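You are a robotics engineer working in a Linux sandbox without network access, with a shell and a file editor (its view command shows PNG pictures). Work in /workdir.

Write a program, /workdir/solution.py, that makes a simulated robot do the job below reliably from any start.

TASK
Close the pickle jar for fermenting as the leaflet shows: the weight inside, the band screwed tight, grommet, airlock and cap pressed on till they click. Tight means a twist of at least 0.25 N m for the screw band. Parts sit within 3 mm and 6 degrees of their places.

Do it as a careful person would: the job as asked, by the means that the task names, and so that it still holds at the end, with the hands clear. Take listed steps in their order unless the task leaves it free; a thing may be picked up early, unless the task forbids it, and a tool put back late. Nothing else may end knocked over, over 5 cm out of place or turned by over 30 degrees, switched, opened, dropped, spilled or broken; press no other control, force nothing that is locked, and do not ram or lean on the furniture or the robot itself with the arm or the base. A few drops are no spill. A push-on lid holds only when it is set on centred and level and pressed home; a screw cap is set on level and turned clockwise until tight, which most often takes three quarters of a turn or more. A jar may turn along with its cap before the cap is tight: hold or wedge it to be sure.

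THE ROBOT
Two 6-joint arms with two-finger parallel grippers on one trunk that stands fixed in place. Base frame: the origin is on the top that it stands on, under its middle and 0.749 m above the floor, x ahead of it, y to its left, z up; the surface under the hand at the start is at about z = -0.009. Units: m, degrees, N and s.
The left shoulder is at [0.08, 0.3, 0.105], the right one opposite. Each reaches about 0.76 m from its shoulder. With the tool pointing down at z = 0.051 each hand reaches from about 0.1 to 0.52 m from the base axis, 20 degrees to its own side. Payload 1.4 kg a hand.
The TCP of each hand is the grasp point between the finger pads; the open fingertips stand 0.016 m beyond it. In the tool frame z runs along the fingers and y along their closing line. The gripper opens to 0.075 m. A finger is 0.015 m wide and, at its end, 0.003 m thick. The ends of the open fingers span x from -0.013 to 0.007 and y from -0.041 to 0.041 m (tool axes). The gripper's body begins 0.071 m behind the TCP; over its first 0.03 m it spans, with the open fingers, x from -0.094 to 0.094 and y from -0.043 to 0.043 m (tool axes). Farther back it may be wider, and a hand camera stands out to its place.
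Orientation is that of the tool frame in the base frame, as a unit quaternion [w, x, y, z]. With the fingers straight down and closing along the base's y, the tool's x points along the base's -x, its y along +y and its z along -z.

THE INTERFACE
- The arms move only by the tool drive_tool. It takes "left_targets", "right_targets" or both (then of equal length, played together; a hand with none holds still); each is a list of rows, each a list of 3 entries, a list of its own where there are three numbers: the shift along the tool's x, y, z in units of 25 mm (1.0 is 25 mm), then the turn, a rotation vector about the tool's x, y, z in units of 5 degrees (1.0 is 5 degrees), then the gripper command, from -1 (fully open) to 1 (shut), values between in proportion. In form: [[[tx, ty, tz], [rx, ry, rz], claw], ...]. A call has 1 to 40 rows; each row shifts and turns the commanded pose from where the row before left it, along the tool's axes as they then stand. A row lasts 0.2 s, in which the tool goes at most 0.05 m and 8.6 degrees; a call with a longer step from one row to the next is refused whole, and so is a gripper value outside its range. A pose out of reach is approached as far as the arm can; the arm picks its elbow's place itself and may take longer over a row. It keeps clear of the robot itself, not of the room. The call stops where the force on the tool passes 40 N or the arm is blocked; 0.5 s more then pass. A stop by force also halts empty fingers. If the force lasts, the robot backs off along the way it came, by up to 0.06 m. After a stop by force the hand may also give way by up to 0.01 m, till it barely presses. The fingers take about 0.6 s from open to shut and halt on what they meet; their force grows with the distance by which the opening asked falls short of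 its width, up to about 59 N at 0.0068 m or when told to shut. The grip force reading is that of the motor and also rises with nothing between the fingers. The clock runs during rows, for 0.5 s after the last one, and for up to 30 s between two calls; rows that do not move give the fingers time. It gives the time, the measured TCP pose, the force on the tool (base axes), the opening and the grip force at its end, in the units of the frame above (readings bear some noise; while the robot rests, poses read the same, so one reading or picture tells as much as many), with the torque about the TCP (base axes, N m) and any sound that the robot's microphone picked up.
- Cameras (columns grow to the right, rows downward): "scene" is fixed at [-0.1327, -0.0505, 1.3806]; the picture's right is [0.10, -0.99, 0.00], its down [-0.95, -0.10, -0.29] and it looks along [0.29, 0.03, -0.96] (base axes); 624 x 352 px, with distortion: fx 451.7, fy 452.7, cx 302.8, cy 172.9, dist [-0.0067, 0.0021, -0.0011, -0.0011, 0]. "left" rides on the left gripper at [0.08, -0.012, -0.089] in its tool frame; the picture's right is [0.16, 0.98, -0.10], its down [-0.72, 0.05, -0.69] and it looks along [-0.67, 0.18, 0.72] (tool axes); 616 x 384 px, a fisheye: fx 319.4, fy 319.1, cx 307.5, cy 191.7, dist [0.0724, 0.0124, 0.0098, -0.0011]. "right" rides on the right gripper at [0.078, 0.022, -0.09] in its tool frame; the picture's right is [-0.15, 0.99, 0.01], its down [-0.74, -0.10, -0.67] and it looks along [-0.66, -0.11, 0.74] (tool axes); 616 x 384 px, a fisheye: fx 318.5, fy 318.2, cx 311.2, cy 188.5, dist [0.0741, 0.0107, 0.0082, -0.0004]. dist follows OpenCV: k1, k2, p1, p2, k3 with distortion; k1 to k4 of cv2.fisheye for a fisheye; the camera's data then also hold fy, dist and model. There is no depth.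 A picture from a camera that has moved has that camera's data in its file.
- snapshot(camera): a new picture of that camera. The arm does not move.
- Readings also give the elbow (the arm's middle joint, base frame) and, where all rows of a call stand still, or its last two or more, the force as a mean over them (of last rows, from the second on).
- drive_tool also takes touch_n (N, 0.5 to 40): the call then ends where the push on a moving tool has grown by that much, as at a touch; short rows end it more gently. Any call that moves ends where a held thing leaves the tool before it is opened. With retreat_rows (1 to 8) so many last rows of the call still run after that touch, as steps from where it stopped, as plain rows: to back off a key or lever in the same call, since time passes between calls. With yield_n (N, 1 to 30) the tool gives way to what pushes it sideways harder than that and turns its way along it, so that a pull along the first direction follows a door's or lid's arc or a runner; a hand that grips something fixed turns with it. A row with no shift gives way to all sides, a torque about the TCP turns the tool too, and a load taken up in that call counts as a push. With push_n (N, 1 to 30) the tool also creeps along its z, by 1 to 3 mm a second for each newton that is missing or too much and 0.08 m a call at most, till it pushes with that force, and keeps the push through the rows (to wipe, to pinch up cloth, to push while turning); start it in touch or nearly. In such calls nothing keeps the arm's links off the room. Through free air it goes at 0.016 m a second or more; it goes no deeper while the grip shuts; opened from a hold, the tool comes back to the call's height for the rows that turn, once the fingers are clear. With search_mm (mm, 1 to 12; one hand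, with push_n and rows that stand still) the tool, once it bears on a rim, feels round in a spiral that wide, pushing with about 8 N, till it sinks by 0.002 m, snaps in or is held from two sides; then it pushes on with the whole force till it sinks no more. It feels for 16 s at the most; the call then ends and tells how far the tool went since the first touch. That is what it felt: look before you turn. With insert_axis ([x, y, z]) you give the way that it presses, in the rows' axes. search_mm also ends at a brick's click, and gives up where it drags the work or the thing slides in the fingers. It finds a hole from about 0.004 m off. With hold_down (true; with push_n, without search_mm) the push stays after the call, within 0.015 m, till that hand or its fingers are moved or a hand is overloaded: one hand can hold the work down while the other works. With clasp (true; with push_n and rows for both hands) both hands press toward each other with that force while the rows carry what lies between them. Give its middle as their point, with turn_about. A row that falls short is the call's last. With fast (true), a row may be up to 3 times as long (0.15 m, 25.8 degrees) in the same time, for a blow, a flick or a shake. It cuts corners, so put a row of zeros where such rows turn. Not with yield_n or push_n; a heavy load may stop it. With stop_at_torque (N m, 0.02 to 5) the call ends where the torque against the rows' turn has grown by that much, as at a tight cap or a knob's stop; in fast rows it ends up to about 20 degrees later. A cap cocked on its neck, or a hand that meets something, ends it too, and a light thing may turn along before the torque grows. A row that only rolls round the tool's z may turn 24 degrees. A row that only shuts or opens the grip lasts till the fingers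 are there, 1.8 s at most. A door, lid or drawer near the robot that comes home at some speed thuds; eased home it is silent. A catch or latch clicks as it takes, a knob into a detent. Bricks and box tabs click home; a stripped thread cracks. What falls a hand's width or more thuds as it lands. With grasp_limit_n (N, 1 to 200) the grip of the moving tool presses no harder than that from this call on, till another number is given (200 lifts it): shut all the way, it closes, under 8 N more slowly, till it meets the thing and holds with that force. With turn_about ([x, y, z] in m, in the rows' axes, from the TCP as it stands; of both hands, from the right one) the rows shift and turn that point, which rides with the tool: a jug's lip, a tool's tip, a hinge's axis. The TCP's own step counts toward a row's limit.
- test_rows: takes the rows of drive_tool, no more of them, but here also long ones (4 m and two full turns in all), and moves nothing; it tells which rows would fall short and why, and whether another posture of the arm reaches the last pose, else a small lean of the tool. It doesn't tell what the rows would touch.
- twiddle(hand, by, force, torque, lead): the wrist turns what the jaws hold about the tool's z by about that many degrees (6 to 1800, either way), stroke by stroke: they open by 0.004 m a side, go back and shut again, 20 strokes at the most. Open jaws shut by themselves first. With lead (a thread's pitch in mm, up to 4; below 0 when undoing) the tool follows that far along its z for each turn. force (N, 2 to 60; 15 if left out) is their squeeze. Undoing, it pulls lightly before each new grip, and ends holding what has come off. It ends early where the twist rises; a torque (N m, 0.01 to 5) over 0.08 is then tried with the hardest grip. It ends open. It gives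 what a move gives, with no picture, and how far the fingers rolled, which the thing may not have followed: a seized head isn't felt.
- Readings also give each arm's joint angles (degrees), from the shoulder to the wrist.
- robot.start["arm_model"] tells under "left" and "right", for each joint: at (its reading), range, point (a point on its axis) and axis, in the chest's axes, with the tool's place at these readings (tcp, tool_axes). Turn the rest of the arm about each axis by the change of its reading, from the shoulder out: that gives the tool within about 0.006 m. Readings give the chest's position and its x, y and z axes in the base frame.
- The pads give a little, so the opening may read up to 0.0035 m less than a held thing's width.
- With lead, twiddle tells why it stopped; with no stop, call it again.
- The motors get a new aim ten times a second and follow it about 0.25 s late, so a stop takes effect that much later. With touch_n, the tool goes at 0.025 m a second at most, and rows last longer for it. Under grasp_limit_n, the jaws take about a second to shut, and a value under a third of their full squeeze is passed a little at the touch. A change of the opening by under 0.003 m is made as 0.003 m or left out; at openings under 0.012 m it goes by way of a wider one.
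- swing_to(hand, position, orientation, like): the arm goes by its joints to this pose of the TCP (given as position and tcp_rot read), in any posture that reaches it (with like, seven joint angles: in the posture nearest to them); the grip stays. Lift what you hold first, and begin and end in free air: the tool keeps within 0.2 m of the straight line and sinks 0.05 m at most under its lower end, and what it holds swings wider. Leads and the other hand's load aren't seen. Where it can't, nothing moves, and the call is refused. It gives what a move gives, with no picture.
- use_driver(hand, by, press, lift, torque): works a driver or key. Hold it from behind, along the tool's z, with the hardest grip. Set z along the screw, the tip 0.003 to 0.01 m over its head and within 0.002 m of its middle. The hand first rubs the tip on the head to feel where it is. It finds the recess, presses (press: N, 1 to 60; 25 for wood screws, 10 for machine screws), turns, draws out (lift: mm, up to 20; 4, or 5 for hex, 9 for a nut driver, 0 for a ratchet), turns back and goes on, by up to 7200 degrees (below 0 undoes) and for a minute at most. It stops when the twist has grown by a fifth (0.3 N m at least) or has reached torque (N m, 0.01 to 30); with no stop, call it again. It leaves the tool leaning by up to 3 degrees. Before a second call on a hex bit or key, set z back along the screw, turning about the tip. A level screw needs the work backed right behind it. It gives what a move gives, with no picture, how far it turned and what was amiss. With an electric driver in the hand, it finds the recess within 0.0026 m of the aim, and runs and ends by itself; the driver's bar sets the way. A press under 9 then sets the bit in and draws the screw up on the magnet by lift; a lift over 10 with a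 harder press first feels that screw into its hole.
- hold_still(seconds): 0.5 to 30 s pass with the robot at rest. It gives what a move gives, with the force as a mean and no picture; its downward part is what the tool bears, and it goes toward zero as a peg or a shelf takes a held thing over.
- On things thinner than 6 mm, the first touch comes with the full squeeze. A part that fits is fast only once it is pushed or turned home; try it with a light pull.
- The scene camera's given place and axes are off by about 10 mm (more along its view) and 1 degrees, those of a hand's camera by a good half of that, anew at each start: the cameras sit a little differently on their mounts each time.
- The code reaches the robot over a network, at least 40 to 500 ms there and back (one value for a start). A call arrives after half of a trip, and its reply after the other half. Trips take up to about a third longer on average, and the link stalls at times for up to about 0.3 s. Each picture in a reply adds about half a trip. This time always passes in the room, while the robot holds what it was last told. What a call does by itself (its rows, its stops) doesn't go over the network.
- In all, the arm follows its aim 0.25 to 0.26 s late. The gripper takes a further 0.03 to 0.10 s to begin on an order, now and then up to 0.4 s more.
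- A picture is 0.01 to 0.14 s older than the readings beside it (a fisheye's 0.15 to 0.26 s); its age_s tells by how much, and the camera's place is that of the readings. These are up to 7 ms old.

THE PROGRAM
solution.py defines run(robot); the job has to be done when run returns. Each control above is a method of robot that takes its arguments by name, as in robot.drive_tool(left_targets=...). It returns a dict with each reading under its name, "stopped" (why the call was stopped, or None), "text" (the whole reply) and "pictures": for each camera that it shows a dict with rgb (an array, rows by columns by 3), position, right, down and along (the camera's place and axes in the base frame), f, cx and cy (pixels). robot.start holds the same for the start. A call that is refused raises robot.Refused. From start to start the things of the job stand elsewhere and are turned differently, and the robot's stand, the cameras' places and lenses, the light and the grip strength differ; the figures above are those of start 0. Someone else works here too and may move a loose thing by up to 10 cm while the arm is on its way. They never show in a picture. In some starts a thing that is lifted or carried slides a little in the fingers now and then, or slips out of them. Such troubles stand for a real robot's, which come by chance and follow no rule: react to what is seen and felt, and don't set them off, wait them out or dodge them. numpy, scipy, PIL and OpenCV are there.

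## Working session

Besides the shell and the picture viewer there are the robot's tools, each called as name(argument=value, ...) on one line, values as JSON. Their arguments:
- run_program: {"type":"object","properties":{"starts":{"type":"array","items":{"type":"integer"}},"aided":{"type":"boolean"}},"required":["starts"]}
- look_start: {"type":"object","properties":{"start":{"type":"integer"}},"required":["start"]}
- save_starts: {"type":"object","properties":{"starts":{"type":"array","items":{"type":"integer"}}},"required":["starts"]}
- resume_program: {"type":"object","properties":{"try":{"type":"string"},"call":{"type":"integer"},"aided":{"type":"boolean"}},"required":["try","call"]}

Start 0 reads:
time_s: 0.0
left_position: [0.3988, 0.2971, 0.1208]
left_tcp_rot: [0.003, -0.002, 1.0, -0.003]
left_force: [-0.2, -0.8, -0.8]
left_moment: [0.0, 0.01, -0.01]
left_gripper_width: 0.075
left_gripper_force: 0.0
left_joint angles: [0.3, 24.5, 0.0, 75.5, 79.6, 89.7, 0.4]
left_elbow: [0.1901, 0.2991, 0.345]
right_position: [0.3982, -0.2978, 0.131]
right_tcp_rot: [0.002, 0.002, 1.0, 0.003]
right_force: [-0.2, -0.4, -0.5]
right_moment: [0.0, 0.02, -0.03]
right_gripper_width: 0.075
right_gripper_force: 0.0
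right_joint angles: [0.2, 24.8, 0.0, 72.9, 82.2, 89.7, 0.4]
right_elbow: [0.1912, -0.3002, 0.3449]
chest position: [-0.0, -0.0002, 0.1051]
chest axes: [[1.0, 0.0, 0.0], [0.0, 1.0, 0.0], [0.0, 0.0, 1.0]]
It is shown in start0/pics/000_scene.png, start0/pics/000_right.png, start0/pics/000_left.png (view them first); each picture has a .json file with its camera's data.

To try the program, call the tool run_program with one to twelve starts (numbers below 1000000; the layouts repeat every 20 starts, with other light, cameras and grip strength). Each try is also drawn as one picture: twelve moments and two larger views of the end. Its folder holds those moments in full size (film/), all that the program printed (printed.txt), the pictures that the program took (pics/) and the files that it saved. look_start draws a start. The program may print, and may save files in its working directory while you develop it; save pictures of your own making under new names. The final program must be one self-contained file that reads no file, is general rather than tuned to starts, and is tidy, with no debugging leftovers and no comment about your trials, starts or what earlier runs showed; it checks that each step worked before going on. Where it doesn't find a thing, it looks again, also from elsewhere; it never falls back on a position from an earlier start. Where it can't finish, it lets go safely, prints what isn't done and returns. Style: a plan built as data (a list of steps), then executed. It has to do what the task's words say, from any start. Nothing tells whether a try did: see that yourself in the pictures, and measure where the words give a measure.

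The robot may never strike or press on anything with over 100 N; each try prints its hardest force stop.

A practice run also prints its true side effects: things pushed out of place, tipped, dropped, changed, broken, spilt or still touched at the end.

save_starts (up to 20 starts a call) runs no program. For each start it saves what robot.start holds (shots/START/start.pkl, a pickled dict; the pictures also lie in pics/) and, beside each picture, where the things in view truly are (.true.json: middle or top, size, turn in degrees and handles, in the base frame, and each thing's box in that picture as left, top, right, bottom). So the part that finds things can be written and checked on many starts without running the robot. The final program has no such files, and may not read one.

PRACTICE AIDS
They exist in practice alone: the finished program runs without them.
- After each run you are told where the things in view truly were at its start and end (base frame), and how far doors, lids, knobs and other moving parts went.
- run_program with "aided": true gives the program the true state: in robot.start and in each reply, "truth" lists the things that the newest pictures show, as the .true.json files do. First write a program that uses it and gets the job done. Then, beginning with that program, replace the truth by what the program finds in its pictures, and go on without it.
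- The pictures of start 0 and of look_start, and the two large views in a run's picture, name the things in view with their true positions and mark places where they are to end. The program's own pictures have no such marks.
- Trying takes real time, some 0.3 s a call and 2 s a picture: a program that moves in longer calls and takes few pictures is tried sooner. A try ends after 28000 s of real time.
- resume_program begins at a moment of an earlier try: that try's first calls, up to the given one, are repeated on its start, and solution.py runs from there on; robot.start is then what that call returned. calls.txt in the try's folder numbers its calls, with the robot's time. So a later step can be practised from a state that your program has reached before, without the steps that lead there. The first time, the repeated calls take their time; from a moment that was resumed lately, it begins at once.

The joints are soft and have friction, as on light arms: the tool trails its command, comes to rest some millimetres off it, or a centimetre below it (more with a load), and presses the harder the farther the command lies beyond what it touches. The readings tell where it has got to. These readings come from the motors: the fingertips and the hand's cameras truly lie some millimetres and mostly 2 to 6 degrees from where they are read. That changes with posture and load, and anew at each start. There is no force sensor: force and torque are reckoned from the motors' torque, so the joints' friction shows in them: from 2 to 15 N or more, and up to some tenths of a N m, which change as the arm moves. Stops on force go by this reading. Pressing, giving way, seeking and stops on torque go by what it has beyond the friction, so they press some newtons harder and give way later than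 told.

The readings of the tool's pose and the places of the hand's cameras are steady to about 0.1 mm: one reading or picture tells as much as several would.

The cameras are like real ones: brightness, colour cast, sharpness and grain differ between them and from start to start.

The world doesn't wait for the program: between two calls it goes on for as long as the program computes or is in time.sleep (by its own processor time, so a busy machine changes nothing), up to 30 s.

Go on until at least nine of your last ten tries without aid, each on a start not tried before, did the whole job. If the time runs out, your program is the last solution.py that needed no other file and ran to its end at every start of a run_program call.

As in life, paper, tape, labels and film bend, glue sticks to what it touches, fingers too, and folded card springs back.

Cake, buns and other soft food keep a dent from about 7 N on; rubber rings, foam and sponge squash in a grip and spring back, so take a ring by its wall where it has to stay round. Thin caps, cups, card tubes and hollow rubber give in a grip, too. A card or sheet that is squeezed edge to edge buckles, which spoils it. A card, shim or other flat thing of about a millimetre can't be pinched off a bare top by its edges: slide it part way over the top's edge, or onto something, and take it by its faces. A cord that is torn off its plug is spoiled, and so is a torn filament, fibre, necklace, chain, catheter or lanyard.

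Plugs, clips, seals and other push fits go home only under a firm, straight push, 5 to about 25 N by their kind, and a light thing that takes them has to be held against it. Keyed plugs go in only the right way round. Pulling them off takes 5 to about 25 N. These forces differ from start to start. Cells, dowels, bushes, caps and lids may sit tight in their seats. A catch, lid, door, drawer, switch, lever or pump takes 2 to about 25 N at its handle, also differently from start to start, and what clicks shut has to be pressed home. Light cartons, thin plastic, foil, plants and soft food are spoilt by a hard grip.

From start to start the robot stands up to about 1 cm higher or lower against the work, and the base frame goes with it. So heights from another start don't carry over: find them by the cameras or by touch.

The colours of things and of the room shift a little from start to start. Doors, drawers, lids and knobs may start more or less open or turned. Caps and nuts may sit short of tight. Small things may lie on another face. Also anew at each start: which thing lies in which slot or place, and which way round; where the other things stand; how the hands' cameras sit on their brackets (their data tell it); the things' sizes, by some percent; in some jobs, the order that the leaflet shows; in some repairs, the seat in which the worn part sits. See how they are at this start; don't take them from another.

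```bash
cd /workdir && ls -laR . | head -50 && cat start0/pics/*.json && nproc && free -g && python3 -c "import cv2, scipy, numpy; print(cv2.__version__, scipy.__version__, numpy.__version__)"
```

```text
.:
total 16
drwxr-xr-x  4 agent agent 4096 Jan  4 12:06 .
drwxr-xr-x 22 root  root  4096 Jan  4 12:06 ..
drwxr-xr-x  2 agent agent 4096 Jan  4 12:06 pics
drwxr-xr-x  3 agent agent 4096 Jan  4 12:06 start0

./pics:
total 8
drwxr-xr-x 2 agent agent 4096 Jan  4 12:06 .
drwxr-xr-x 4 agent agent 4096 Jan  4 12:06 ..

./start0:
total 12
drwxr-xr-x 3 agent agent 4096 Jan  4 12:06 .
drwxr-xr-x 4 agent agent 4096 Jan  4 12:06 ..
drwxr-xr-x 2 agent agent 4096 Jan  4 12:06 pics

./start0/pics:
total 880
drwxr-xr-x 2 agent agent   4096 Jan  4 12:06 .
drwxr-xr-x 3 agent agent   4096 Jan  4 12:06 ..
-rw-r--r-- 1 agent agent    272 Jan  1  1970 000_left.json
-rw-r--r-- 1 agent agent 274218 Jan  1  1970 000_left.png
-rw-r--r-- 1 agent agent    276 Jan  1  1970 000_right.json
-rw-r--r-- 1 agent agent 323926 Jan  1  1970 000_right.png
-rw-r--r-- 1 agent agent    277 Jan  1  1970 000_scene.json
-rw-r--r-- 1 agent agent 276362 Jan  1  1970 000_scene.png
{"position": [0.319, 0.285, 0.2085], "right": [-0.1621, 0.9825, 0.0913], "down": [0.7164, 0.0535, 0.6956], "along": [0.6786, 0.1781, -0.7125], "f": 319.4, "cx": 307.5, "cy": 191.7, "fy": 319.1, "dist": [0.0724, 0.0124, 0.0098, -0.0011], "model": "fisheye", "age_s": 0.253}{"position": [0.3198, -0.2753, 0.2203], "right": [0.1558, 0.9877, -0.0057], "down": [0.7335, -0.1118, 0.6703], "along": [0.6616, -0.1087, -0.742], "f": 318.5, "cx": 311.2, "cy": 188.5, "fy": 318.2, "dist": [0.0741, 0.0107, 0.0082, -0.0004], "model": "fisheye", "age_s": 0.239}{"position": [-0.1327, -0.0505, 1.3806], "right": [0.1038, -0.9946, 0.0], "down": [-0.9522, -0.0994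, -0.289], "along": [0.2874, 0.03, -0.9573], "f": 451.7, "cx": 302.8, "cy": 172.9, "fy": 452.7, "dist": [-0.0067, 0.0021, -0.0011, -0.0011, 0], "model": "radial", "age_s": 0.127}2
               total        used        free      shared  buff/cache   available
Mem:               3           0           3           0           0           3
Swap:              0           0           0
4.12.0 1.16.1 2.3.5
```

View /workdir/start0/pics/000_scene.png

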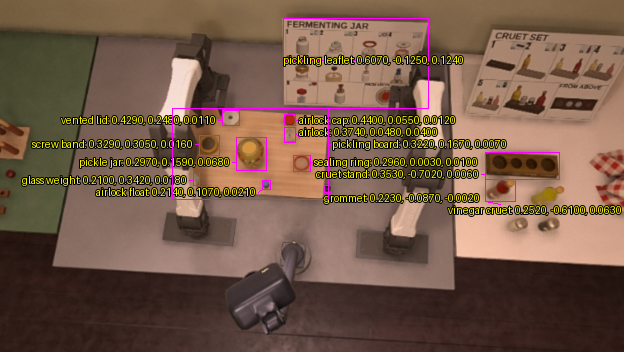

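View /workdir/start0/pics/000_right.png

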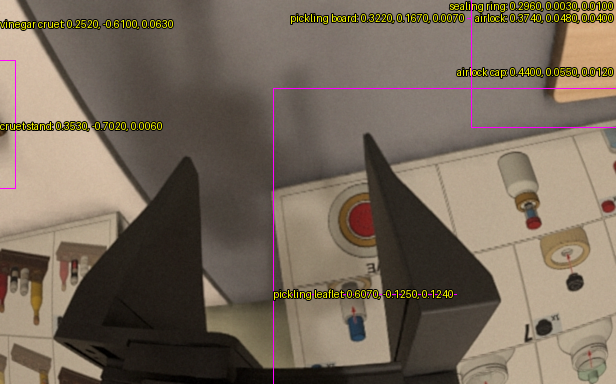

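View /workdir/start0/pics/000_left.png

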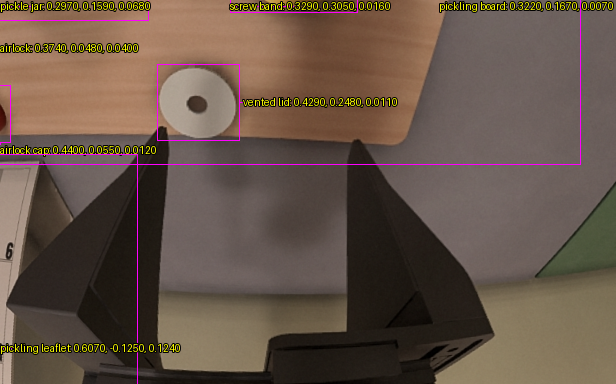

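save_starts(starts=[0,1,2,3,4,5,6,7,8,9,10,11,12,13,14,15,16,17,18,19])

```text
shots/0: start.pkl, pics/000_scene.true.json, pics/000_right.true.json, pics/000_left.true.json
shots/1: start.pkl, pics/000_scene.true.json, pics/000_right.true.json, pics/000_left.true.json
shots/2: start.pkl, pics/000_scene.true.json, pics/000_right.true.json, pics/000_left.true.json
shots/3: start.pkl, pics/000_scene.true.json, pics/000_right.true.json, pics/000_left.true.json
shots/4: start.pkl, pics/000_scene.true.json, pics/000_right.true.json, pics/000_left.true.json
shots/5: start.pkl, pics/000_scene.true.json, pics/000_right.true.json, pics/000_left.true.json
shots/6: start.pkl, pics/000_scene.true.json, pics/000_right.true.json, pics/000_left.true.json
shots/7: start.pkl, pics/000_scene.true.json, pics/000_right.true.json, pics/000_left.true.json
shots/8: start.pkl, pics/000_scene.true.json, pics/000_right.true.json, pics/000_left.true.json
shots/9: start.pkl, pics/000_scene.true.json, pics/000_right.true.json, pics/000_left.true.json
shots/10: start.pkl, pics/000_scene.true.json, pics/000_right.true.json, pics/000_left.true.json
shots/11: start.pkl, pics/000_scene.true.json, pics/000_right.true.json, pics/000_left.true.json
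shots/12: start.pkl, pics/000_scene.true.json, pics/000_right.true.json, pics/000_left.true.json
shots/13: start.pkl, pics/000_scene.true.json, pics/000_right.true.json, pics/000_left.true.json
shots/14: start.pkl, pics/000_scene.true.json, pics/000_right.true.json, pics/000_left.true.json
shots/15: start.pkl, pics/000_scene.true.json, pics/000_right.true.json, pics/000_left.true.json
shots/16: start.pkl, pics/000_scene.true.json, pics/000_right.true.json, pics/000_left.true.json
shots/17: start.pkl, pics/000_scene.true.json, pics/000_right.true.json, pics/000_left.true.json
shots/18: start.pkl, pics/000_scene.true.json, pics/000_right.true.json, pics/000_left.true.json
shots/19: start.pkl, pics/000_scene.true.json, pics/000_right.true.json, pics/000_left.true.json
```

```bash
cd /workdir && ls shots/0 shots/0/pics && cat shots/0/pics/000_scene.true.json && python3 -c "
import pickle
d=pickle.load(open('shots/0/start.pkl','rb'))
for k,v in d.items():
    if k=='pictures':
        for c,p in v.items():
            print(c,{a:(b if a!='rgb' else b.shape) for a,b in p.items()})
    else: print(k,':',v)
"
```

```text
shots/0:
pics
start.pkl

shots/0/pics:
000_left.json
000_left.png
000_left.true.json
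000_right.json
000_right.png
000_right.true.json
000_scene.json
000_scene.png
000_scene.true.json
{"time_s": 0.0, "things": [{"name": "pickle jar", "centre": [0.297, 0.159, 0.068], "size": [0.084, 0.084, 0.124], "yaw": -97.0, "tilt": 0, "foot_top_z": [0.006, 0.13], "box": [236, 137, 266, 170]}, {"name": "glass weight", "centre": [0.21, 0.342, 0.018], "size": [0.043, 0.043, 0.023], "yaw": 156.0, "tilt": 0, "foot_top_z": [0.006, 0.029], "box": [193, 173, 199, 185]}, {"name": "sealing ring", "centre": [0.296, 0.003, 0.01], "size": [0.053, 0.053, 0.008], "yaw": 32.0, "tilt": 0, "foot_top_z": [0.006, 0.014], "box": [293, 155, 310, 171]}, {"name": "vented lid", "centre": [0.429, 0.248, 0.011], "size": [0.053, 0.054, 0.009], "yaw": -178.0, "tilt": 0, "foot_top_z": [0.006, 0.015], "box": [222, 110, 239, 125]}, {"name": "airlock float", "centre": [0.214, 0.107, 0.021], "size": [0.021, 0.021, 0.03], "yaw": -91.0, "tilt": 0, "foot_top_z": [0.006, 0.036], "box": [262, 180, 270, 189]}, {"name": "screw band", "centre": [0.329, 0.305, 0.016], "size": [0.061, 0.062, 0.02], "yaw": 35.0, "tilt": 0, "foot_top_z": [0.006, 0.026], "box": [199, 135, 219, 155]}, {"name": "grommet", "centre": [0.223, -0.087, -0.002], "size": [0.021, 0.022, 0.014], "yaw": 134.0, "tilt": 0, "foot_top_z": [-0.009, 0.005], "box": [324, 185, 331, 192]}, {"name": "airlock", "centre": [0.374, 0.048, 0.04], "size": [0.032, 0.032, 0.059], "yaw": -89.0, "tilt": 0, "foot_top_z": [0.01, 0.069], "box": [284, 127, 295, 142]}, {"name": "airlock cap", "centre": [0.44, 0.055, 0.012], "size": [0.039, 0.039, 0.012], "yaw": 63.0, "tilt": 0, "foot_top_z": [0.006, 0.018], "box": [284, 114, 295, 125]}, {"name": "pickling board", "centre": [0.322, 0.167, 0.007], "size": [0.48, 0.28, 0.032], "yaw": -89.0, "tilt": 0, "foot_top_z": [-0.009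, 0.023], "box": [172, 108, 328, 199]}, {"name": "pickling leaflet", "centre": [0.607, -0.125, 0.124], "size": [0.42, 0.193, 0.265], "yaw": -87.0, "tilt": 0, "foot_top_z": [-0.009, 0.256], "box": [283, 18, 428, 108]}, {"name": "vinegar cruet", "centre": [0.252, -0.61, 0.063], "size": [0.044, 0.044, 0.144], "yaw": -113.0, "tilt": 0, "foot_top_z": [-0.009, 0.135], "box": [485, 179, 515, 201]}, {"name": "cruet stand", "centre": [0.353, -0.702, 0.006], "size": [0.224, 0.072, 0.03], "yaw": -88.0, "tilt": 0, "foot_top_z": [-0.009, 0.021], "box": [485, 152, 559, 179]}]}stopped : None
text : time_s: 0.0
left_position: [0.3988, 0.2971, 0.1208]
left_tcp_rot: [0.003, -0.002, 1.0, -0.003]
left_force: [-0.2, -0.8, -0.8]
left_moment: [0.0, 0.01, -0.01]
left_gripper_width: 0.075
left_gripper_force: 0.0
left_joint angles: [0.3, 24.5, 0.0, 75.5, 79.6, 89.7, 0.4]
left_elbow: [0.1901, 0.2991, 0.345]
right_position: [0.3982, -0.2978, 0.131]
right_tcp_rot: [0.002, 0.002, 1.0, 0.003]
right_force: [-0.2, -0.4, -0.5]
right_moment: [0.0, 0.02, -0.03]
right_gripper_width: 0.075
right_gripper_force: 0.0
right_joint angles: [0.2, 24.8, 0.0, 72.9, 82.2, 89.7, 0.4]
right_elbow: [0.1912, -0.3002, 0.3449]
chest position: [-0.0, -0.0002, 0.1051]
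chest axes: [[1.0, 0.0, 0.0], [0.0, 1.0, 0.0], [0.0, 0.0, 1.0]]
time_s : 0.0
left_position : [0.3988, 0.2971, 0.1208]
left_tcp_rot : [0.003, -0.002, 1.0, -0.003]
left_force : [-0.2, -0.8, -0.8]
left_moment : [0.0, 0.01, -0.01]
left_gripper_width : 0.075
left_gripper_force : 0.0
left_joint angles : [0.3, 24.5, 0.0, 75.5, 79.6, 89.7, 0.4]
left_elbow : [0.1901, 0.2991, 0.345]
right_position : [0.3982, -0.2978, 0.131]
right_tcp_rot : [0.002, 0.002, 1.0, 0.003]
right_force : [-0.2, -0.4, -0.5]
right_moment : [0.0, 0.02, -0.03]
right_gripper_width : 0.075
right_gripper_force : 0.0
right_joint angles : [0.2, 24.8, 0.0, 72.9, 82.2, 89.7, 0.4]
right_elbow : [0.1912, -0.3002, 0.3449]
chest position : [-0.0, -0.0002, 0.1051]
chest axes : [[1.0, 0.0, 0.0], [0.0, 1.0, 0.0], [0.0, 0.0, 1.0]]
scene {'position': array([-0.1327, -0.0505,  1.3806]), 'right': array([ 0.1038, -0.9946,  0.    ]), 'down': array([-0.9522, -0.0994, -0.289 ]), 'along': array([ 0.2874,  0.03  , -0.9573]), 'f': 451.7, 'cx': 302.8, 'cy': 172.9, 'fy': 452.7, 'dist': array([-0.0067,  0.0021, -0.0011, -0.0011,  0.    ]), 'model': 'radial', 'age_s': 0.127, 'rgb': (352, 624, 3)}
right {'position': array([ 0.3198, -0.2753,  0.2203]), 'right': array([ 0.1558,  0.9877, -0.0057]), 'down': array([ 0.7335, -0.1118,  0.6703]), 'along': array([ 0.6616, -0.1087, -0.742 ]), 'f': 318.5, 'cx': 311.2, 'cy': 188.5, 'fy': 318.2, 'dist': array([ 0.0741,  0.0107,  0.0082, -0.0004]), 'model': 'fisheye', 'age_s': 0.239, 'rgb': (384, 616, 3)}
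left {'position': array([0.319 , 0.285 , 0.2085]), 'right': array([-0.1621,  0.9825,  0.0913]), 'down': array([0.7164, 0.0535, 0.6956]), 'along': array([ 0.6786,  0.1781, -0.7125]), 'f': 319.4, 'cx': 307.5, 'cy': 191.7, 'fy': 319.1, 'dist': array([ 0.0724,  0.0124,  0.0098, -0.0011]), 'model': 'fisheye', 'age_s': 0.253, 'rgb': (384, 616, 3)}
arm_model : {'left': {'at': [0.26, 24.54, 0.0, 75.52, 79.57, 89.68, 0.43], 'range': [[-148.0, 173.0], [-88.0, 118.0], [0.0, 0.0], [2.0, 175.0], [-88.0, 88.0], [2.0, 178.0], [-118.0, 118.0]], 'point': [[0.06, 0.3, -0.0409], [0.08, 0.2999, 0.0], [0.08, 0.2999, 0.0], [0.1897, 0.2994, 0.2402], [0.4414, 0.2982, 0.2565], [0.4813, 0.2981, 0.1827], [0.4421, 0.2981, 0.1472]], 'axis': [[0.0, 0.0, -1.0], [0.0046, 1.0, 0.0], [0.0, 0.0, 0.0], [0.0046, 1.0, 0.0], [0.0046, 1.0, 0.0], [1.0, -0.0046, 0.0063], [-0.0063, 0.0057, 1.0]], 'slides': [False, False, False, False, False, False, False], 'tcp': [0.3989, 0.2972, 0.0159], 'tool_axes': [[-1.0, -0.0029, -0.0063], [-0.0029, 1.0, -0.0057], [0.0063, -0.0057, -1.0]]}, 'right': {'at': [0.19, 24.76, 0.0, 72.92, 82.16, 89.75, 0.45], 'range': [[-148.0, 173.0], [-88.0, 118.0], [0.0, 0.0], [2.0, 175.0], [-88.0, 88.0], [2.0, 178.0], [-118.0, 118.0]], 'point': [[0.06, -0.3, -0.0409], [0.08, -0.2999, 0.0], [0.08, -0.2999, 0.0], [0.1906, -0.2995, 0.2398], [0.4414, -0.2987, 0.2665], [0.4811, -0.2986, 0.1926], [0.4417, -0.2986, 0.1572]], 'axis': [[0.0, 0.0, 1.0], [-0.0033, 1.0, 0.0], [0.0, 0.0, 0.0], [-0.0033, 1.0, 0.0], [-0.0033, 1.0, 0.0], [-1.0, -0.0033, -0.0028], [0.0028, 0.0044, -1.0]], 'slides': [False, False, False, False, False, False, False], 'tcp': [0.3981, -0.2978, 0.0261], 'tool_axes': [[-1.0, 0.0045, -0.0028], [0.0045, 1.0, 0.0044], [0.0028, 0.0044, -1.0]]}}
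```

```bash
cd /workdir && python3 -c "
import json
for s in range(20):
    d=json.load(open(f'shots/{s}/pics/000_scene.true.json'))
    print('--',s)
    for t in d['things']:
        print('  ',t['name'].ljust(18),t['centre'],t['size'],t['yaw'],t['tilt'],t['foot_top_z'], {k:v for k,v in t.items() if k not in ('name','centre','size','yaw','tilt','foot_top_z','box')} or '')
" | grep -v -e cruet | head -130
mkdir -p v; python3 -c "
from PIL import Image
for k in range(0,20,4):
    im=Image.new('RGB',(624*2*5//4*1,352*2*5//4))
    im=Image.new('RGB',(1680,1120))
    for i in range(4):
        a=Image.open(f'/workdir/shots/{k+i}/pics/000_scene.png').crop((100,0,520,280)).resize((840,560),Image.LANCZOS)
        im.paste(a,((i%2)*840,(i//2)*560))
    im.save(f'/workdir/v/sc{k}.png')
"
```

```text
-- 0
   pickle jar         [0.297, 0.159, 0.068] [0.084, 0.084, 0.124] -97.0 0 [0.006, 0.13] 
   glass weight       [0.21, 0.342, 0.018] [0.043, 0.043, 0.023] 156.0 0 [0.006, 0.029] 
   sealing ring       [0.296, 0.003, 0.01] [0.053, 0.053, 0.008] 32.0 0 [0.006, 0.014] 
   vented lid         [0.429, 0.248, 0.011] [0.053, 0.054, 0.009] -178.0 0 [0.006, 0.015] 
   airlock float      [0.214, 0.107, 0.021] [0.021, 0.021, 0.03] -91.0 0 [0.006, 0.036] 
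   screw band         [0.329, 0.305, 0.016] [0.061, 0.062, 0.02] 35.0 0 [0.006, 0.026] 
   grommet            [0.223, -0.087, -0.002] [0.021, 0.022, 0.014] 134.0 0 [-0.009, 0.005] 
   airlock            [0.374, 0.048, 0.04] [0.032, 0.032, 0.059] -89.0 0 [0.01, 0.069] 
   airlock cap        [0.44, 0.055, 0.012] [0.039, 0.039, 0.012] 63.0 0 [0.006, 0.018] 
   pickling board     [0.322, 0.167, 0.007] [0.48, 0.28, 0.032] -89.0 0 [-0.009, 0.023] 
   pickling leaflet   [0.607, -0.125, 0.124] [0.42, 0.193, 0.265] -87.0 0 [-0.009, 0.256] 
-- 1
   pickle jar         [0.296, 0.099, 0.07] [0.084, 0.084, 0.124] 83.0 0 [0.008, 0.132] 
   glass weight       [0.449, 0.319, 0.02] [0.043, 0.043, 0.023] -75.0 0 [0.008, 0.031] 
   sealing ring       [0.273, 0.254, 0.012] [0.053, 0.053, 0.008] 104.0 0 [0.008, 0.016] 
   vented lid         [0.386, 0.144, 0.013] [0.053, 0.054, 0.009] -142.0 0 [0.008, 0.017] 
   airlock float      [0.245, -0.146, 0.008] [0.021, 0.021, 0.03] 49.0 0 [-0.007, 0.023] 
   screw band         [0.251, 0.348, 0.018] [0.061, 0.062, 0.02] -170.0 0 [0.008, 0.028] 
   grommet            [0.183, -0.078, 0.015] [0.021, 0.022, 0.014] 115.0 0 [0.008, 0.022] 
   airlock            [0.373, 0.004, 0.042] [0.032, 0.032, 0.059] -93.0 0 [0.012, 0.071] 
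   airlock cap        [0.36, -0.094, 0.014] [0.039, 0.039, 0.012] 46.0 0 [0.008, 0.02] 
   pickling board     [0.328, 0.127, 0.009] [0.48, 0.28, 0.032] -93.0 0 [-0.007, 0.025] 
   pickling leaflet   [0.584, -0.095, 0.126] [0.42, 0.193, 0.265] -93.0 0 [-0.007, 0.259] 
-- 2
   pickle jar         [0.35, 0.045, 0.072] [0.084, 0.084, 0.124] 6.0 0 [0.01, 0.134] 
   glass weight       [0.412, 0.244, 0.021] [0.043, 0.043, 0.023] 5.0 0 [0.01, 0.033] 
   sealing ring       [0.275, 0.289, 0.014] [0.053, 0.053, 0.008] 98.0 0 [0.01, 0.018] 
   vented lid         [0.394, 0.34, -0.001] [0.053, 0.054, 0.009] 57.0 0 [-0.005, 0.004] 
   airlock float      [0.323, -0.047, 0.025] [0.021, 0.021, 0.03] 68.0 0 [0.01, 0.04] 
   screw band         [0.512, 0.127, 0.017] [0.061, 0.062, 0.02] 115.0 27 [-0.011, 0.045] 
   grommet            [0.304, -0.195, 0.002] [0.021, 0.022, 0.014] -116.0 0 [-0.005, 0.009] 
   airlock            [0.402, -0.065, 0.043] [0.032, 0.032, 0.059] -94.0 0 [0.014, 0.073] 
   airlock cap        [0.458, -0.111, 0.016] [0.039, 0.039, 0.012] 108.0 0 [0.01, 0.022] 
   pickling leaflet   [0.615, -0.16, 0.127] [0.42, 0.193, 0.265] -94.0 0 [-0.005, 0.26] 
   pickling board     [0.36, 0.058, 0.011] [0.48, 0.28, 0.032] -94.0 0 [-0.005, 0.027] 
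-- 3
   pickle jar         [0.212, 0.128, 0.073] [0.084, 0.084, 0.124] -126.0 0 [0.011, 0.135] 
   glass weight       [0.439, 0.057, 0.022] [0.043, 0.043, 0.023] 24.0 0 [0.011, 0.034] 
   sealing ring       [0.416, 0.121, 0.015] [0.053, 0.053, 0.008] 28.0 0 [0.011, 0.019] 
   vented lid         [0.31, -0.096, 0.015] [0.053, 0.054, 0.009] -83.0 0 [0.011, 0.02] 
   airlock float      [0.409, -0.086, 0.026] [0.021, 0.021, 0.03] -55.0 0 [0.011, 0.041] 
   screw band         [0.35, 0.158, 0.021] [0.061, 0.062, 0.02] -111.0 0 [0.011, 0.031] 
   grommet            [0.216, -0.019, 0.018] [0.021, 0.022, 0.014] -179.0 0 [0.011, 0.025] 
   airlock            [0.347, -0.177, 0.044] [0.032, 0.032, 0.059] -95.0 0 [0.015, 0.074] 
   airlock cap        [0.29, -0.267, 0.017] [0.039, 0.039, 0.012] -90.0 0 [0.011, 0.023] 
   pickling leaflet   [0.55, -0.255, 0.128] [0.42, 0.193, 0.265] -97.0 0 [-0.004, 0.261] 
   pickling board     [0.309, -0.053, 0.012] [0.48, 0.28, 0.032] -95.0 0 [-0.004, 0.028] 
-- 4
   pickle jar         [0.153, 0.052, 0.07] [0.084, 0.084, 0.124] -140.0 0 [0.008, 0.132] 
   glass weight       [0.459, 0.18, 0.005] [0.043, 0.043, 0.023] -53.0 0 [-0.007, 0.016] 
   sealing ring       [0.359, 0.238, -0.003] [0.053, 0.053, 0.008] 159.0 0 [-0.007, 0.001] 
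   vented lid         [0.348, -0.089, 0.013] [0.053, 0.054, 0.009] -60.0 0 [0.008, 0.017] 
   airlock float      [-0.018, -0.113, 0.004] [0.021, 0.021, 0.03] 61.0 90 [-0.008, 0.016] 
   screw band         [0.449, 0.04, 0.018] [0.061, 0.062, 0.02] -13.0 0 [0.008, 0.028] 
   grommet            [0.266, 0.194, 0.015] [0.021, 0.022, 0.014] -57.0 0 [0.008, 0.022] 
   airlock            [0.227, -0.15, 0.042] [0.032, 0.032, 0.059] -116.0 0 [0.012, 0.071] 
   airlock cap        [0.293, -0.198, 0.014] [0.039, 0.039, 0.012] -96.0 0 [0.008, 0.02] 
   pickling leaflet   [0.358, -0.344, 0.126] [0.42, 0.193, 0.265] -126.0 0 [-0.007, 0.259] 
   pickling board     [0.258, -0.023, 0.009] [0.48, 0.28, 0.032] -126.0 0 [-0.007, 0.025] 
-- 5
   pickle jar         [0.339, 0.068, 0.072] [0.084, 0.084, 0.124] 31.0 0 [0.01, 0.134] 
   glass weight       [0.397, 0.242, 0.022] [0.043, 0.043, 0.023] 38.0 0 [0.01, 0.033] 
   sealing ring       [0.429, 0.14, 0.014] [0.053, 0.053, 0.008] -134.0 0 [0.01, 0.018] 
   vented lid         [0.208, 0.26, 0.011] [0.053, 0.054, 0.009] 62.0 42 [-0.015, 0.038] 
   airlock float      [0.407, 0.073, 0.025] [0.021, 0.021, 0.03] 63.0 0 [0.01, 0.04] 
   screw band         [0.209, 0.065, 0.02] [0.061, 0.062, 0.02] -166.0 0 [0.01, 0.03] 
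   grommet            [0.277, -0.1, 0.017] [0.021, 0.022, 0.014] 121.0 0 [0.01, 0.024] 
   airlock            [0.371, -0.097, 0.044] [0.032, 0.032, 0.059] -87.0 0 [0.014, 0.073] 
   airlock cap        [0.407, -0.167, 0.016] [0.039, 0.039, 0.012] 16.0 0 [0.01, 0.022] 
   pickling leaflet   [0.606, -0.124, 0.128] [0.42, 0.193, 0.265] -83.0 0 [-0.005, 0.26] 
   pickling board     [0.314, 0.02, 0.011] [0.48, 0.28, 0.032] -87.0 0 [-0.005, 0.027] 
-- 6
   pickle jar         [0.4, 0.05, 0.075] [0.084, 0.084, 0.124] 164.0 0 [0.013, 0.137] 
   glass weight       [0.099, -0.143, 0.024] [0.043, 0.043, 0.023] -144.0 0 [0.013, 0.036] 
   sealing ring       [0.189, -0.071, 0.017] [0.053, 0.053, 0.008] -111.0 0 [0.013, 0.021] 
   vented lid         [0.268, 0.043, 0.017] [0.053, 0.054, 0.009] 165.0 0 [0.013, 0.022] 
   airlock float      [0.196, 0.119, 0.028] [0.021, 0.021, 0.03] -134.0 0 [0.013, 0.043] 
   screw band         [0.132, 0.073, 0.02] [0.061, 0.062, 0.02] -66.0 25 [-0.007, 0.047] 
   grommet            [0.295, -0.029, 0.02] [0.021, 0.022, 0.014] 76.0 0 [0.013, 0.027] 
   airlock            [0.24, -0.128, 0.046] [0.032, 0.032, 0.059] 89.0 0 [0.017, 0.076] 
   airlock cap        [0.287, -0.151, 0.019] [0.039, 0.039, 0.012] -118.0 0 [0.013, 0.025] 
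   pickling leaflet   [0.379, -0.306, 0.13] [0.42, 0.193, 0.265] -125.0 0 [-0.002, 0.263] 
   pickling board     [0.261, 0.0, 0.014] [0.48, 0.28, 0.032] -122.0 0 [-0.002, 0.03] 
-- 7
   pickle jar         [0.394, 0.193, 0.069] [0.084, 0.084, 0.124] -67.0 0 [0.007, 0.131] 
   glass weight       [0.137, 0.14, 0.013] [0.043, 0.043, 0.023] -36.0 39 [-0.014, 0.041] 
   sealing ring       [0.318, 0.394, -0.004] [0.053, 0.053, 0.008] -134.0 0 [-0.008, 0.0] 
   vented lid         [0.154, 0.321, 0.012] [0.053, 0.054, 0.009] -82.0 0 [0.007, 0.016] 
   airlock float      [0.234, -0.104, 0.022] [0.021, 0.021, 0.03] -50.0 0 [0.007, 0.037] 
   screw band         [0.185, 0.247, 0.017] [0.061, 0.062, 0.02] 24.0 0 [0.007, 0.027] 
   grommet            [0.321, 0.165, 0.014] [0.021, 0.022, 0.014] -147.0 0 [0.007, 0.021] 
   airlock            [0.346, 0.004, 0.041] [0.032, 0.032, 0.059] -87.0 0 [0.011, 0.07] 
   airlock cap        [0.372, -0.123, 0.008] [0.039, 0.039, 0.012] -7.0 37 [-0.01, 0.027] 
   pickling board     [0.289, 0.121, 0.008] [0.48, 0.28, 0.032] -87.0 0 [-0.008, 0.024] 
   pickling leaflet   [0.562, -0.097, 0.125] [0.42, 0.193, 0.265] -86.0 0 [-0.008, 0.257] 
-- 8
   pickle jar         [0.3, -0.174, 0.07] [0.084, 0.084, 0.124] -52.0 0 [0.008, 0.132] 
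   glass weight       [0.466, 0.162, 0.02] [0.043, 0.043, 0.023] -67.0 0 [0.008, 0.031] 
   sealing ring       [0.358, 0.24, 0.012] [0.053, 0.053, 0.008] 13.0 0 [0.008, 0.016] 
   vented lid         [0.411, 0.002, 0.013] [0.053, 0.054, 0.009] -54.0 0 [0.008, 0.017] 
   airlock float      [0.304, -0.085, 0.023] [0.021, 0.021, 0.03] -92.0 0 [0.008, 0.038] 
   screw band         [0.262, 0.01, 0.018] [0.061, 0.062, 0.02] 33.0 0 [0.008, 0.028] 
   grommet            [0.28, 0.064, 0.015] [0.021, 0.022, 0.014] -178.0 0 [0.008, 0.022] 
   airlock            [0.418, -0.059, 0.042] [0.032, 0.032, 0.059] -59.0 0 [0.012, 0.071] 
   airlock cap        [0.42, -0.111, 0.014] [0.039, 0.039, 0.012] 171.0 0 [0.008, 0.02] 
   pickling board     [0.347, 0.05, 0.009] [0.48, 0.28, 0.032] -80.0 0 [-0.007, 0.025] 
   pickling leaflet   [0.638, -0.091, 0.126] [0.42, 0.193, 0.265] -81.0 0 [-0.007, 0.259] 
-- 9
   pickle jar         [0.172, 0.171, 0.073] [0.084, 0.084, 0.124] 172.0 0 [0.011, 0.135] 
   glass weight       [0.372, -0.01, 0.022] [0.043, 0.043, 0.023] -153.0 0 [0.011, 0.034] 
   sealing ring       [0.232, -0.158, 0.015] [0.053, 0.053, 0.008] 113.0 0 [0.011, 0.019] 
   vented lid         [0.193, -0.032, 0.015] [0.053, 0.054, 0.009] -134.0 0 [0.011, 0.02] 
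   airlock float      [0.245, -0.324, 0.011] [0.021, 0.021, 0.03] -70.0 0 [-0.004, 0.026] 
   screw band         [0.326, 0.233, 0.014] [0.061, 0.062, 0.02] -114.0 16 [-0.007, 0.035] 
   grommet            [0.438, 0.072, 0.018] [0.021, 0.022, 0.014] 143.0 0 [0.011, 0.025] 
   airlock            [0.383, -0.149, 0.044] [0.032, 0.032, 0.059] -85.0 0 [0.015, 0.074] 
   airlock cap        [0.392, -0.267, 0.017] [0.039, 0.039, 0.012] 109.0 0 [0.011, 0.023] 
   pickling leaflet   [0.597, -0.243, 0.128] [0.42, 0.193, 0.265] -89.0 0 [-0.004, 0.261] 
   pickling board     [0.323, -0.033, 0.012] [0.48, 0.28, 0.032] -85.0 0 [-0.004, 0.028] 
-- 10
   pickle jar         [0.229, 0.039, 0.077] [0.084, 0.084, 0.124] -13.0 0 [0.015, 0.139] 
   glass weight       [0.195, 0.319, 0.018] [0.043, 0.043, 0.023] 12.0 24 [-0.002, 0.039] 
   sealing ring       [0.167, 0.169, 0.019] [0.053, 0.053, 0.008] -63.0 0 [0.015, 0.023] 
   vented lid         [0.288, 0.297, 0.019] [0.053, 0.054, 0.009] -67.0 0 [0.015, 0.024] 
   airlock float      [0.241, -0.154, 0.03] [0.021, 0.021, 0.03] -134.0 0 [0.015, 0.045] 
   screw band         [0.361, 0.054, 0.025] [0.061, 0.062, 0.02] 83.0 0 [0.015, 0.035] 
   grommet            [0.179, -0.047, 0.022] [0.021, 0.022, 0.014] -86.0 0 [0.015, 0.029] 
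   airlock            [0.339, -0.053, 0.048] [0.032, 0.032, 0.059] -93.0 0 [0.019, 0.078] 
   airlock cap        [0.281, -0.202, 0.006] [0.039, 0.039, 0.012] -70.0 0 [0.0, 0.012] 
```

View /workdir/v/sc0.png

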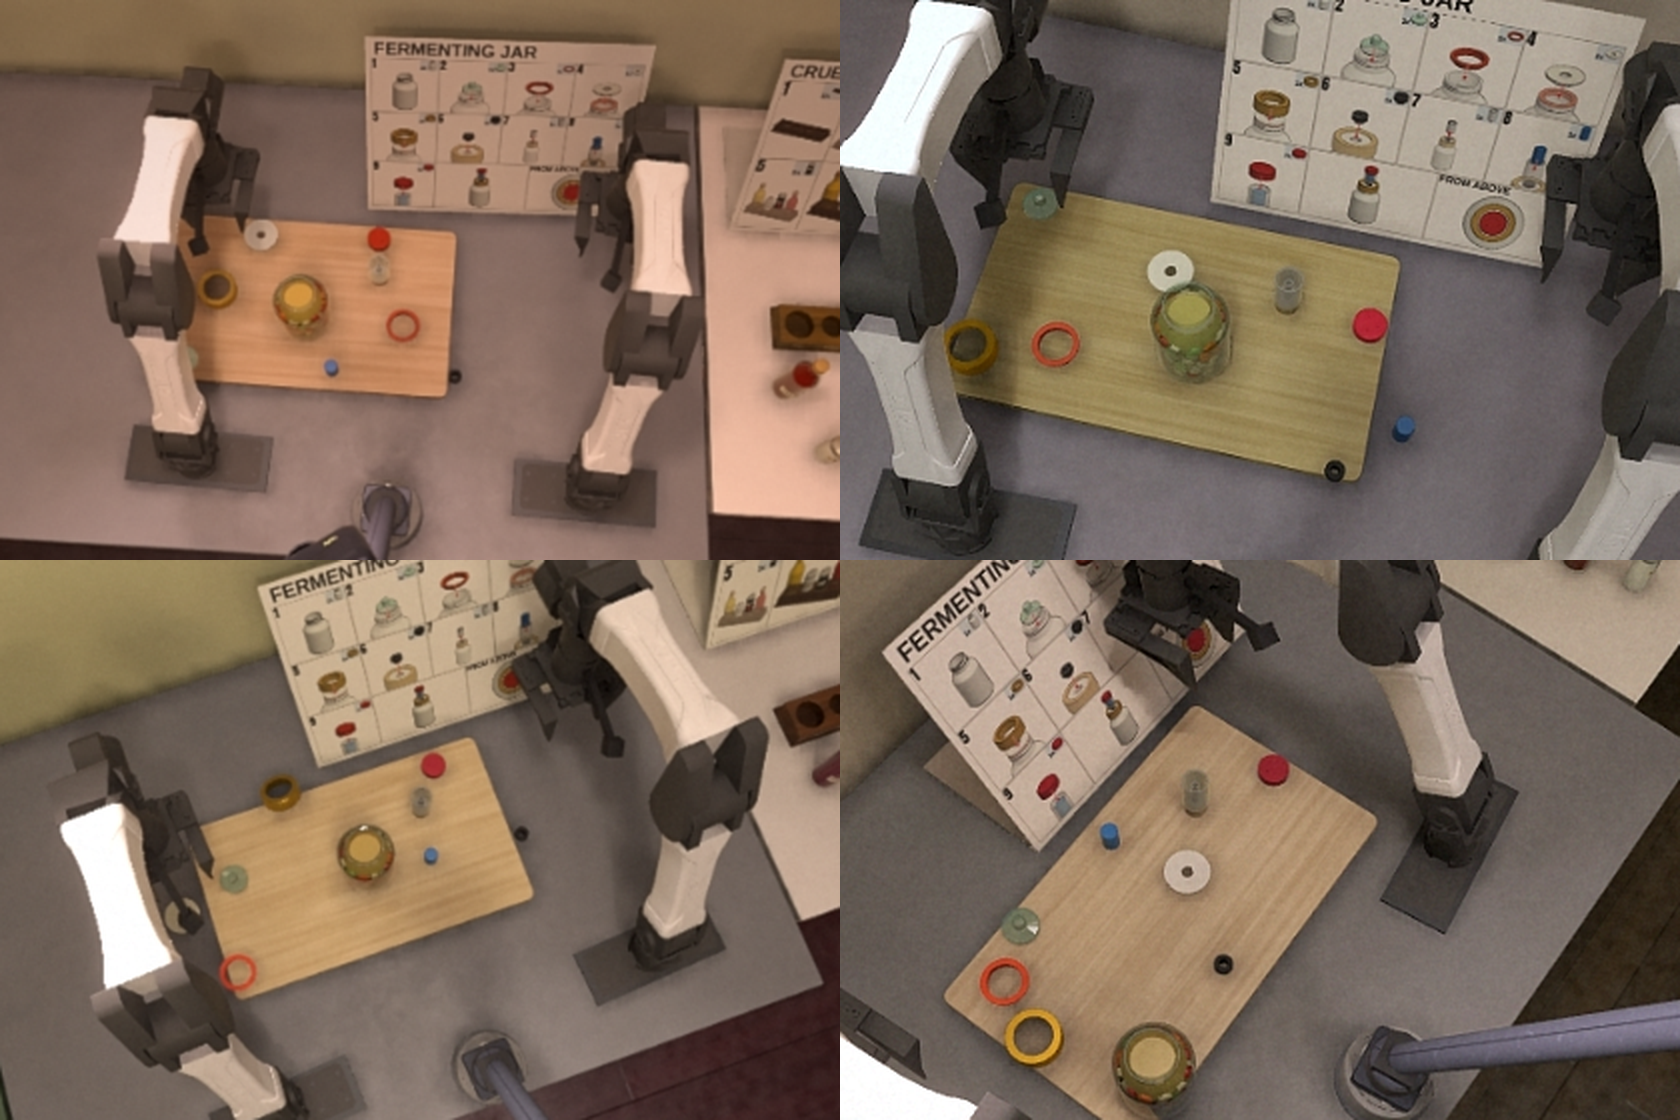

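```bash
cd /workdir && python3 -c "
import json,pickle
short={'pickle jar':'jar','glass weight':'wt','sealing ring':'ring','vented lid':'lid','airlock float':'float','screw band':'band','grommet':'grom','airlock':'lock','airlock cap':'cap','pickling board':'board','pickling leaflet':'leaf'}
for s in range(20):
    d=json.load(open(f'shots/{s}/pics/000_scene.true.json'))
    st=pickle.load(open(f'shots/{s}/start.pkl','rb'))
    p=st['pictures']['scene']
    print('--',s,p['rgb'].shape,p['f'],p['position'],st['pictures']['left']['rgb'].shape,st['pictures']['left']['f'],st['left_position'],st['right_position'])
    if s>=10:
      print('   ','; '.join(f\"{short.get(t['name'],t['name'])} {t['centre']}\"+(f\" T{t['tilt']}\" if t['tilt'] else '') for t in d['things'] if t['name'] in short))
"
python3 -c "
from PIL import Image
for k in range(4,20,8):
    im=Image.new('RGB',(1800,2040))
    for i in range(8):
        a=Image.open(f'/workdir/shots/{k+i}/pics/000_scene.png'); a=a.resize((900,int(900*a.size[1]/a.size[0])),Image.LANCZOS)
        im.paste(a,((i%2)*900,(i//2)*510))
    im.save(f'/workdir/v/sc{k}.png')
"
```

```text
-- 0 (352, 624, 3) 451.7 [-0.1327 -0.0505  1.3806] (384, 616, 3) 319.4 [0.3988, 0.2971, 0.1208] [0.3982, -0.2978, 0.131]
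-- 1 (352, 624, 3) 465.4 [-0.0947 -0.0331  1.0038] (384, 616, 3) 308.5 [0.3968, 0.2974, 0.132] [0.3979, -0.2971, 0.1309]
-- 2 (352, 624, 3) 350.0 [0.0943 0.092  1.0672] (384, 616, 3) 325.4 [0.3986, 0.2972, 0.1315] [0.3988, -0.2978, 0.1309]
-- 3 (352, 624, 3) 479.5 [0.0555 0.2989 1.0437] (384, 616, 3) 285.3 [0.3985, 0.2969, 0.1278] [0.3994, -0.298, 0.1304]
-- 4 (352, 624, 3) 396.5 [0.0403 0.2269 1.0884] (384, 616, 3) 308.2 [0.3994, 0.2975, 0.1209] [0.2999, -0.2421, 0.1306]
-- 5 (352, 624, 3) 442.8 [-0.0328 -0.1353  1.0037] (384, 616, 3) 293.6 [0.3988, 0.2975, 0.1285] [0.3989, -0.2973, 0.131]
-- 6 (352, 624, 3) 407.4 [0.0286 0.3102 1.0409] (384, 616, 3) 303.5 [0.3972, 0.2969, 0.1414] [0.3079, -0.2979, 0.1807]
-- 7 (352, 624, 3) 386.2 [ 0.026  -0.2036  1.0126] (384, 616, 3) 277.3 [0.3978, 0.2969, 0.1343] [0.3982, -0.2973, 0.131]
-- 8 (352, 624, 3) 426.0 [0.0194 0.0102 1.0169] (384, 616, 3) 320.8 [0.3986, 0.2974, 0.1247] [0.3994, -0.2979, 0.1306]
-- 9 (352, 624, 3) 470.0 [-0.2215  0.4773  0.8246] (384, 616, 3) 299.7 [0.397, 0.2996, 0.1322] [0.3983, -0.2972, 0.1309]
-- 10 (352, 624, 3) 474.7 [-0.1899  0.4068  0.9122] (384, 616, 3) 291.9 [0.3997, 0.2969, 0.1148] [0.3984, -0.2977, 0.1311]
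    jar [0.229, 0.039, 0.077]; wt [0.195, 0.319, 0.018] T24; ring [0.167, 0.169, 0.019]; lid [0.288, 0.297, 0.019]; float [0.241, -0.154, 0.03]; band [0.361, 0.054, 0.025]; grom [0.179, -0.047, 0.022]; lock [0.339, -0.053, 0.048]; cap [0.281, -0.202, 0.006]; leaf [0.549, -0.145, 0.133]; board [0.281, 0.064, 0.016]
-- 11 (352, 624, 3) 372.1 [-0.0347 -0.2144  0.9828] (384, 616, 3) 308.8 [0.3982, 0.2974, 0.1358] [0.3971, -0.2976, 0.1313]
    jar [0.226, -0.187, 0.067] T12; wt [0.143, 0.023, 0.025]; ring [0.392, 0.309, 0.017]; lid [0.374, 0.095, 0.018]; float [0.217, 0.22, 0.028]; band [0.379, 0.228, 0.023]; grom [0.226, -0.03, 0.02]; lock [0.317, -0.023, 0.047]; cap [0.357, -0.069, 0.019]; leaf [0.525, -0.111, 0.131]; board [0.268, 0.098, 0.014]
-- 12 (352, 624, 3) 470.0 [ 0.0277 -0.2897  1.0417] (384, 616, 3) 306.3 [0.3992, 0.2974, 0.1171] [0.3969, -0.2973, 0.1312]
    jar [0.293, -0.085, 0.074]; wt [0.44, 0.006, 0.024]; ring [0.221, 0.157, 0.016]; lid [0.31, 0.215, 0.002]; float [0.453, -0.086, 0.027]; band [0.406, 0.213, 0.016] T18; grom [0.203, 0.074, 0.019]; lock [0.396, -0.169, 0.046]; cap [0.455, -0.13, 0.018]; leaf [0.614, -0.2, 0.13]; board [0.338, -0.053, 0.013]
-- 13 (352, 624, 3) 382.1 [ 0.0613 -0.1959  1.0068] (384, 616, 3) 292.2 [0.3987, 0.297, 0.1237] [0.3991, -0.2976, 0.1307]
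    jar [0.285, 0.157, 0.069]; wt [0.2, 0.036, 0.019]; ring [0.368, 0.146, 0.011]; lid [0.147, 0.208, 0.012]; float [0.2, -0.115, 0.007]; band [0.314, 0.378, 0.017]; grom [0.38, 0.284, 0.014]; lock [0.333, 0.045, 0.041]; cap [0.391, -0.01, 0.013]; board [0.282, 0.165, 0.008]; leaf [0.565, -0.044, 0.125]
-- 14 (352, 624, 3) 460.7 [-0.1829 -0.7221  0.6957] (384, 616, 3) 314.8 [0.3995, 0.2974, 0.1149] [0.3994, -0.2977, 0.1307]
    jar [0.28, 0.072, 0.069]; wt [0.278, -0.092, 0.019]; ring [0.432, 0.167, 0.011]; lid [0.414, 0.084, 0.012]; float [0.266, -0.21, 0.022]; band [0.199, 0.041, 0.017]; grom [0.164, -0.115, 0.014]; lock [0.348, -0.124, 0.041]; cap [0.419, -0.194, 0.013]; leaf [0.59, -0.221, 0.125]; board [0.302, -0.002, 0.008]
-- 15 (352, 624, 3) 451.7 [-0.0615  0.1541  1.029 ] (384, 616, 3) 314.3 [0.3969, 0.2973, 0.1319] [0.3983, -0.2972, 0.1311]
    jar [0.268, -0.153, 0.07]; wt [0.268, 0.187, 0.019]; ring [0.409, 0.017, 0.012]; lid [0.383, 0.253, -0.003]; float [0.21, -0.032, 0.023]; band [0.422, 0.099, 0.018]; grom [0.359, -0.094, 0.015]; lock [0.366, -0.18, 0.041]; cap [0.3, -0.313, -0.001]; leaf [0.584, -0.229, 0.126]; board [0.334, -0.054, 0.009]
-- 16 (352, 624, 3) 404.6 [-0.1135  0.4251  0.8809] (384, 616, 3) 299.9 [0.3968, 0.2969, 0.1375] [0.397, -0.2971, 0.1294]
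    jar [0.388, 0.034, 0.07]; wt [0.218, -0.044, 0.019]; ring [0.19, 0.22, 0.012]; lid [0.4, 0.151, 0.012]; float [0.278, 0.106, 0.023]; band [0.305, 0.305, 0.014] T22; grom [0.259, -0.177, 0.015]; lock [0.408, -0.055, 0.041]; cap [0.431, -0.222, -0.001]; board [0.336, 0.053, 0.009]; leaf [0.639, -0.077, 0.126]
-- 17 (352, 624, 3) 465.4 [ 0.0707 -0.2069  1.0985] (384, 616, 3) 325.5 [0.398, 0.2973, 0.1344] [0.3988, -0.2974, 0.1309]
    jar [0.286, -0.033, 0.07]; wt [0.325, -0.15, 0.019]; ring [0.235, 0.223, 0.006] T25; lid [0.233, 0.106, 0.012]; float [0.399, -0.058, 0.023]; band [0.325, 0.169, 0.018]; grom [0.438, -0.081, 0.015]; lock [0.402, -0.155, 0.041]; cap [0.409, -0.261, 0.014]; leaf [0.617, -0.291, 0.125]; board [0.354, -0.033, 0.009]
-- 18 (352, 624, 3) 451.7 [-0.0778  0.1088  1.0242] (384, 616, 3) 295.2 [0.3978, 0.2974, 0.1318] [0.3996, -0.2977, 0.1309]
    jar [0.446, 0.125, 0.075]; wt [0.275, 0.292, 0.024]; ring [0.281, 0.023, 0.017]; lid [0.385, 0.015, 0.017]; float [0.439, 0.05, 0.028]; band [0.363, 0.288, 0.023]; grom [0.272, 0.09, 0.02]; lock [0.384, -0.061, 0.046]; cap [0.356, -0.172, 0.019]; leaf [0.588, -0.209, 0.131]; board [0.34, 0.061, 0.014]
-- 19 (352, 624, 3) 460.7 [-0.2201  0.8288  1.1156] (384, 616, 3) 301.8 [0.3987, 0.2973, 0.1284] [0.388, -0.2197, 0.1313]
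    jar [0.193, -0.049, 0.077]; wt [0.463, 0.271, 0.026]; ring [0.373, 0.367, 0.004]; lid [0.248, 0.291, 0.019]; float [0.18, 0.069, 0.03]; band [0.388, 0.037, 0.025]; grom [0.375, 0.251, 0.022]; lock [0.334, -0.029, 0.048]; cap [0.274, -0.167, 0.006]; leaf [0.528, -0.141, 0.132]; board [0.313, 0.1, 0.016]
```

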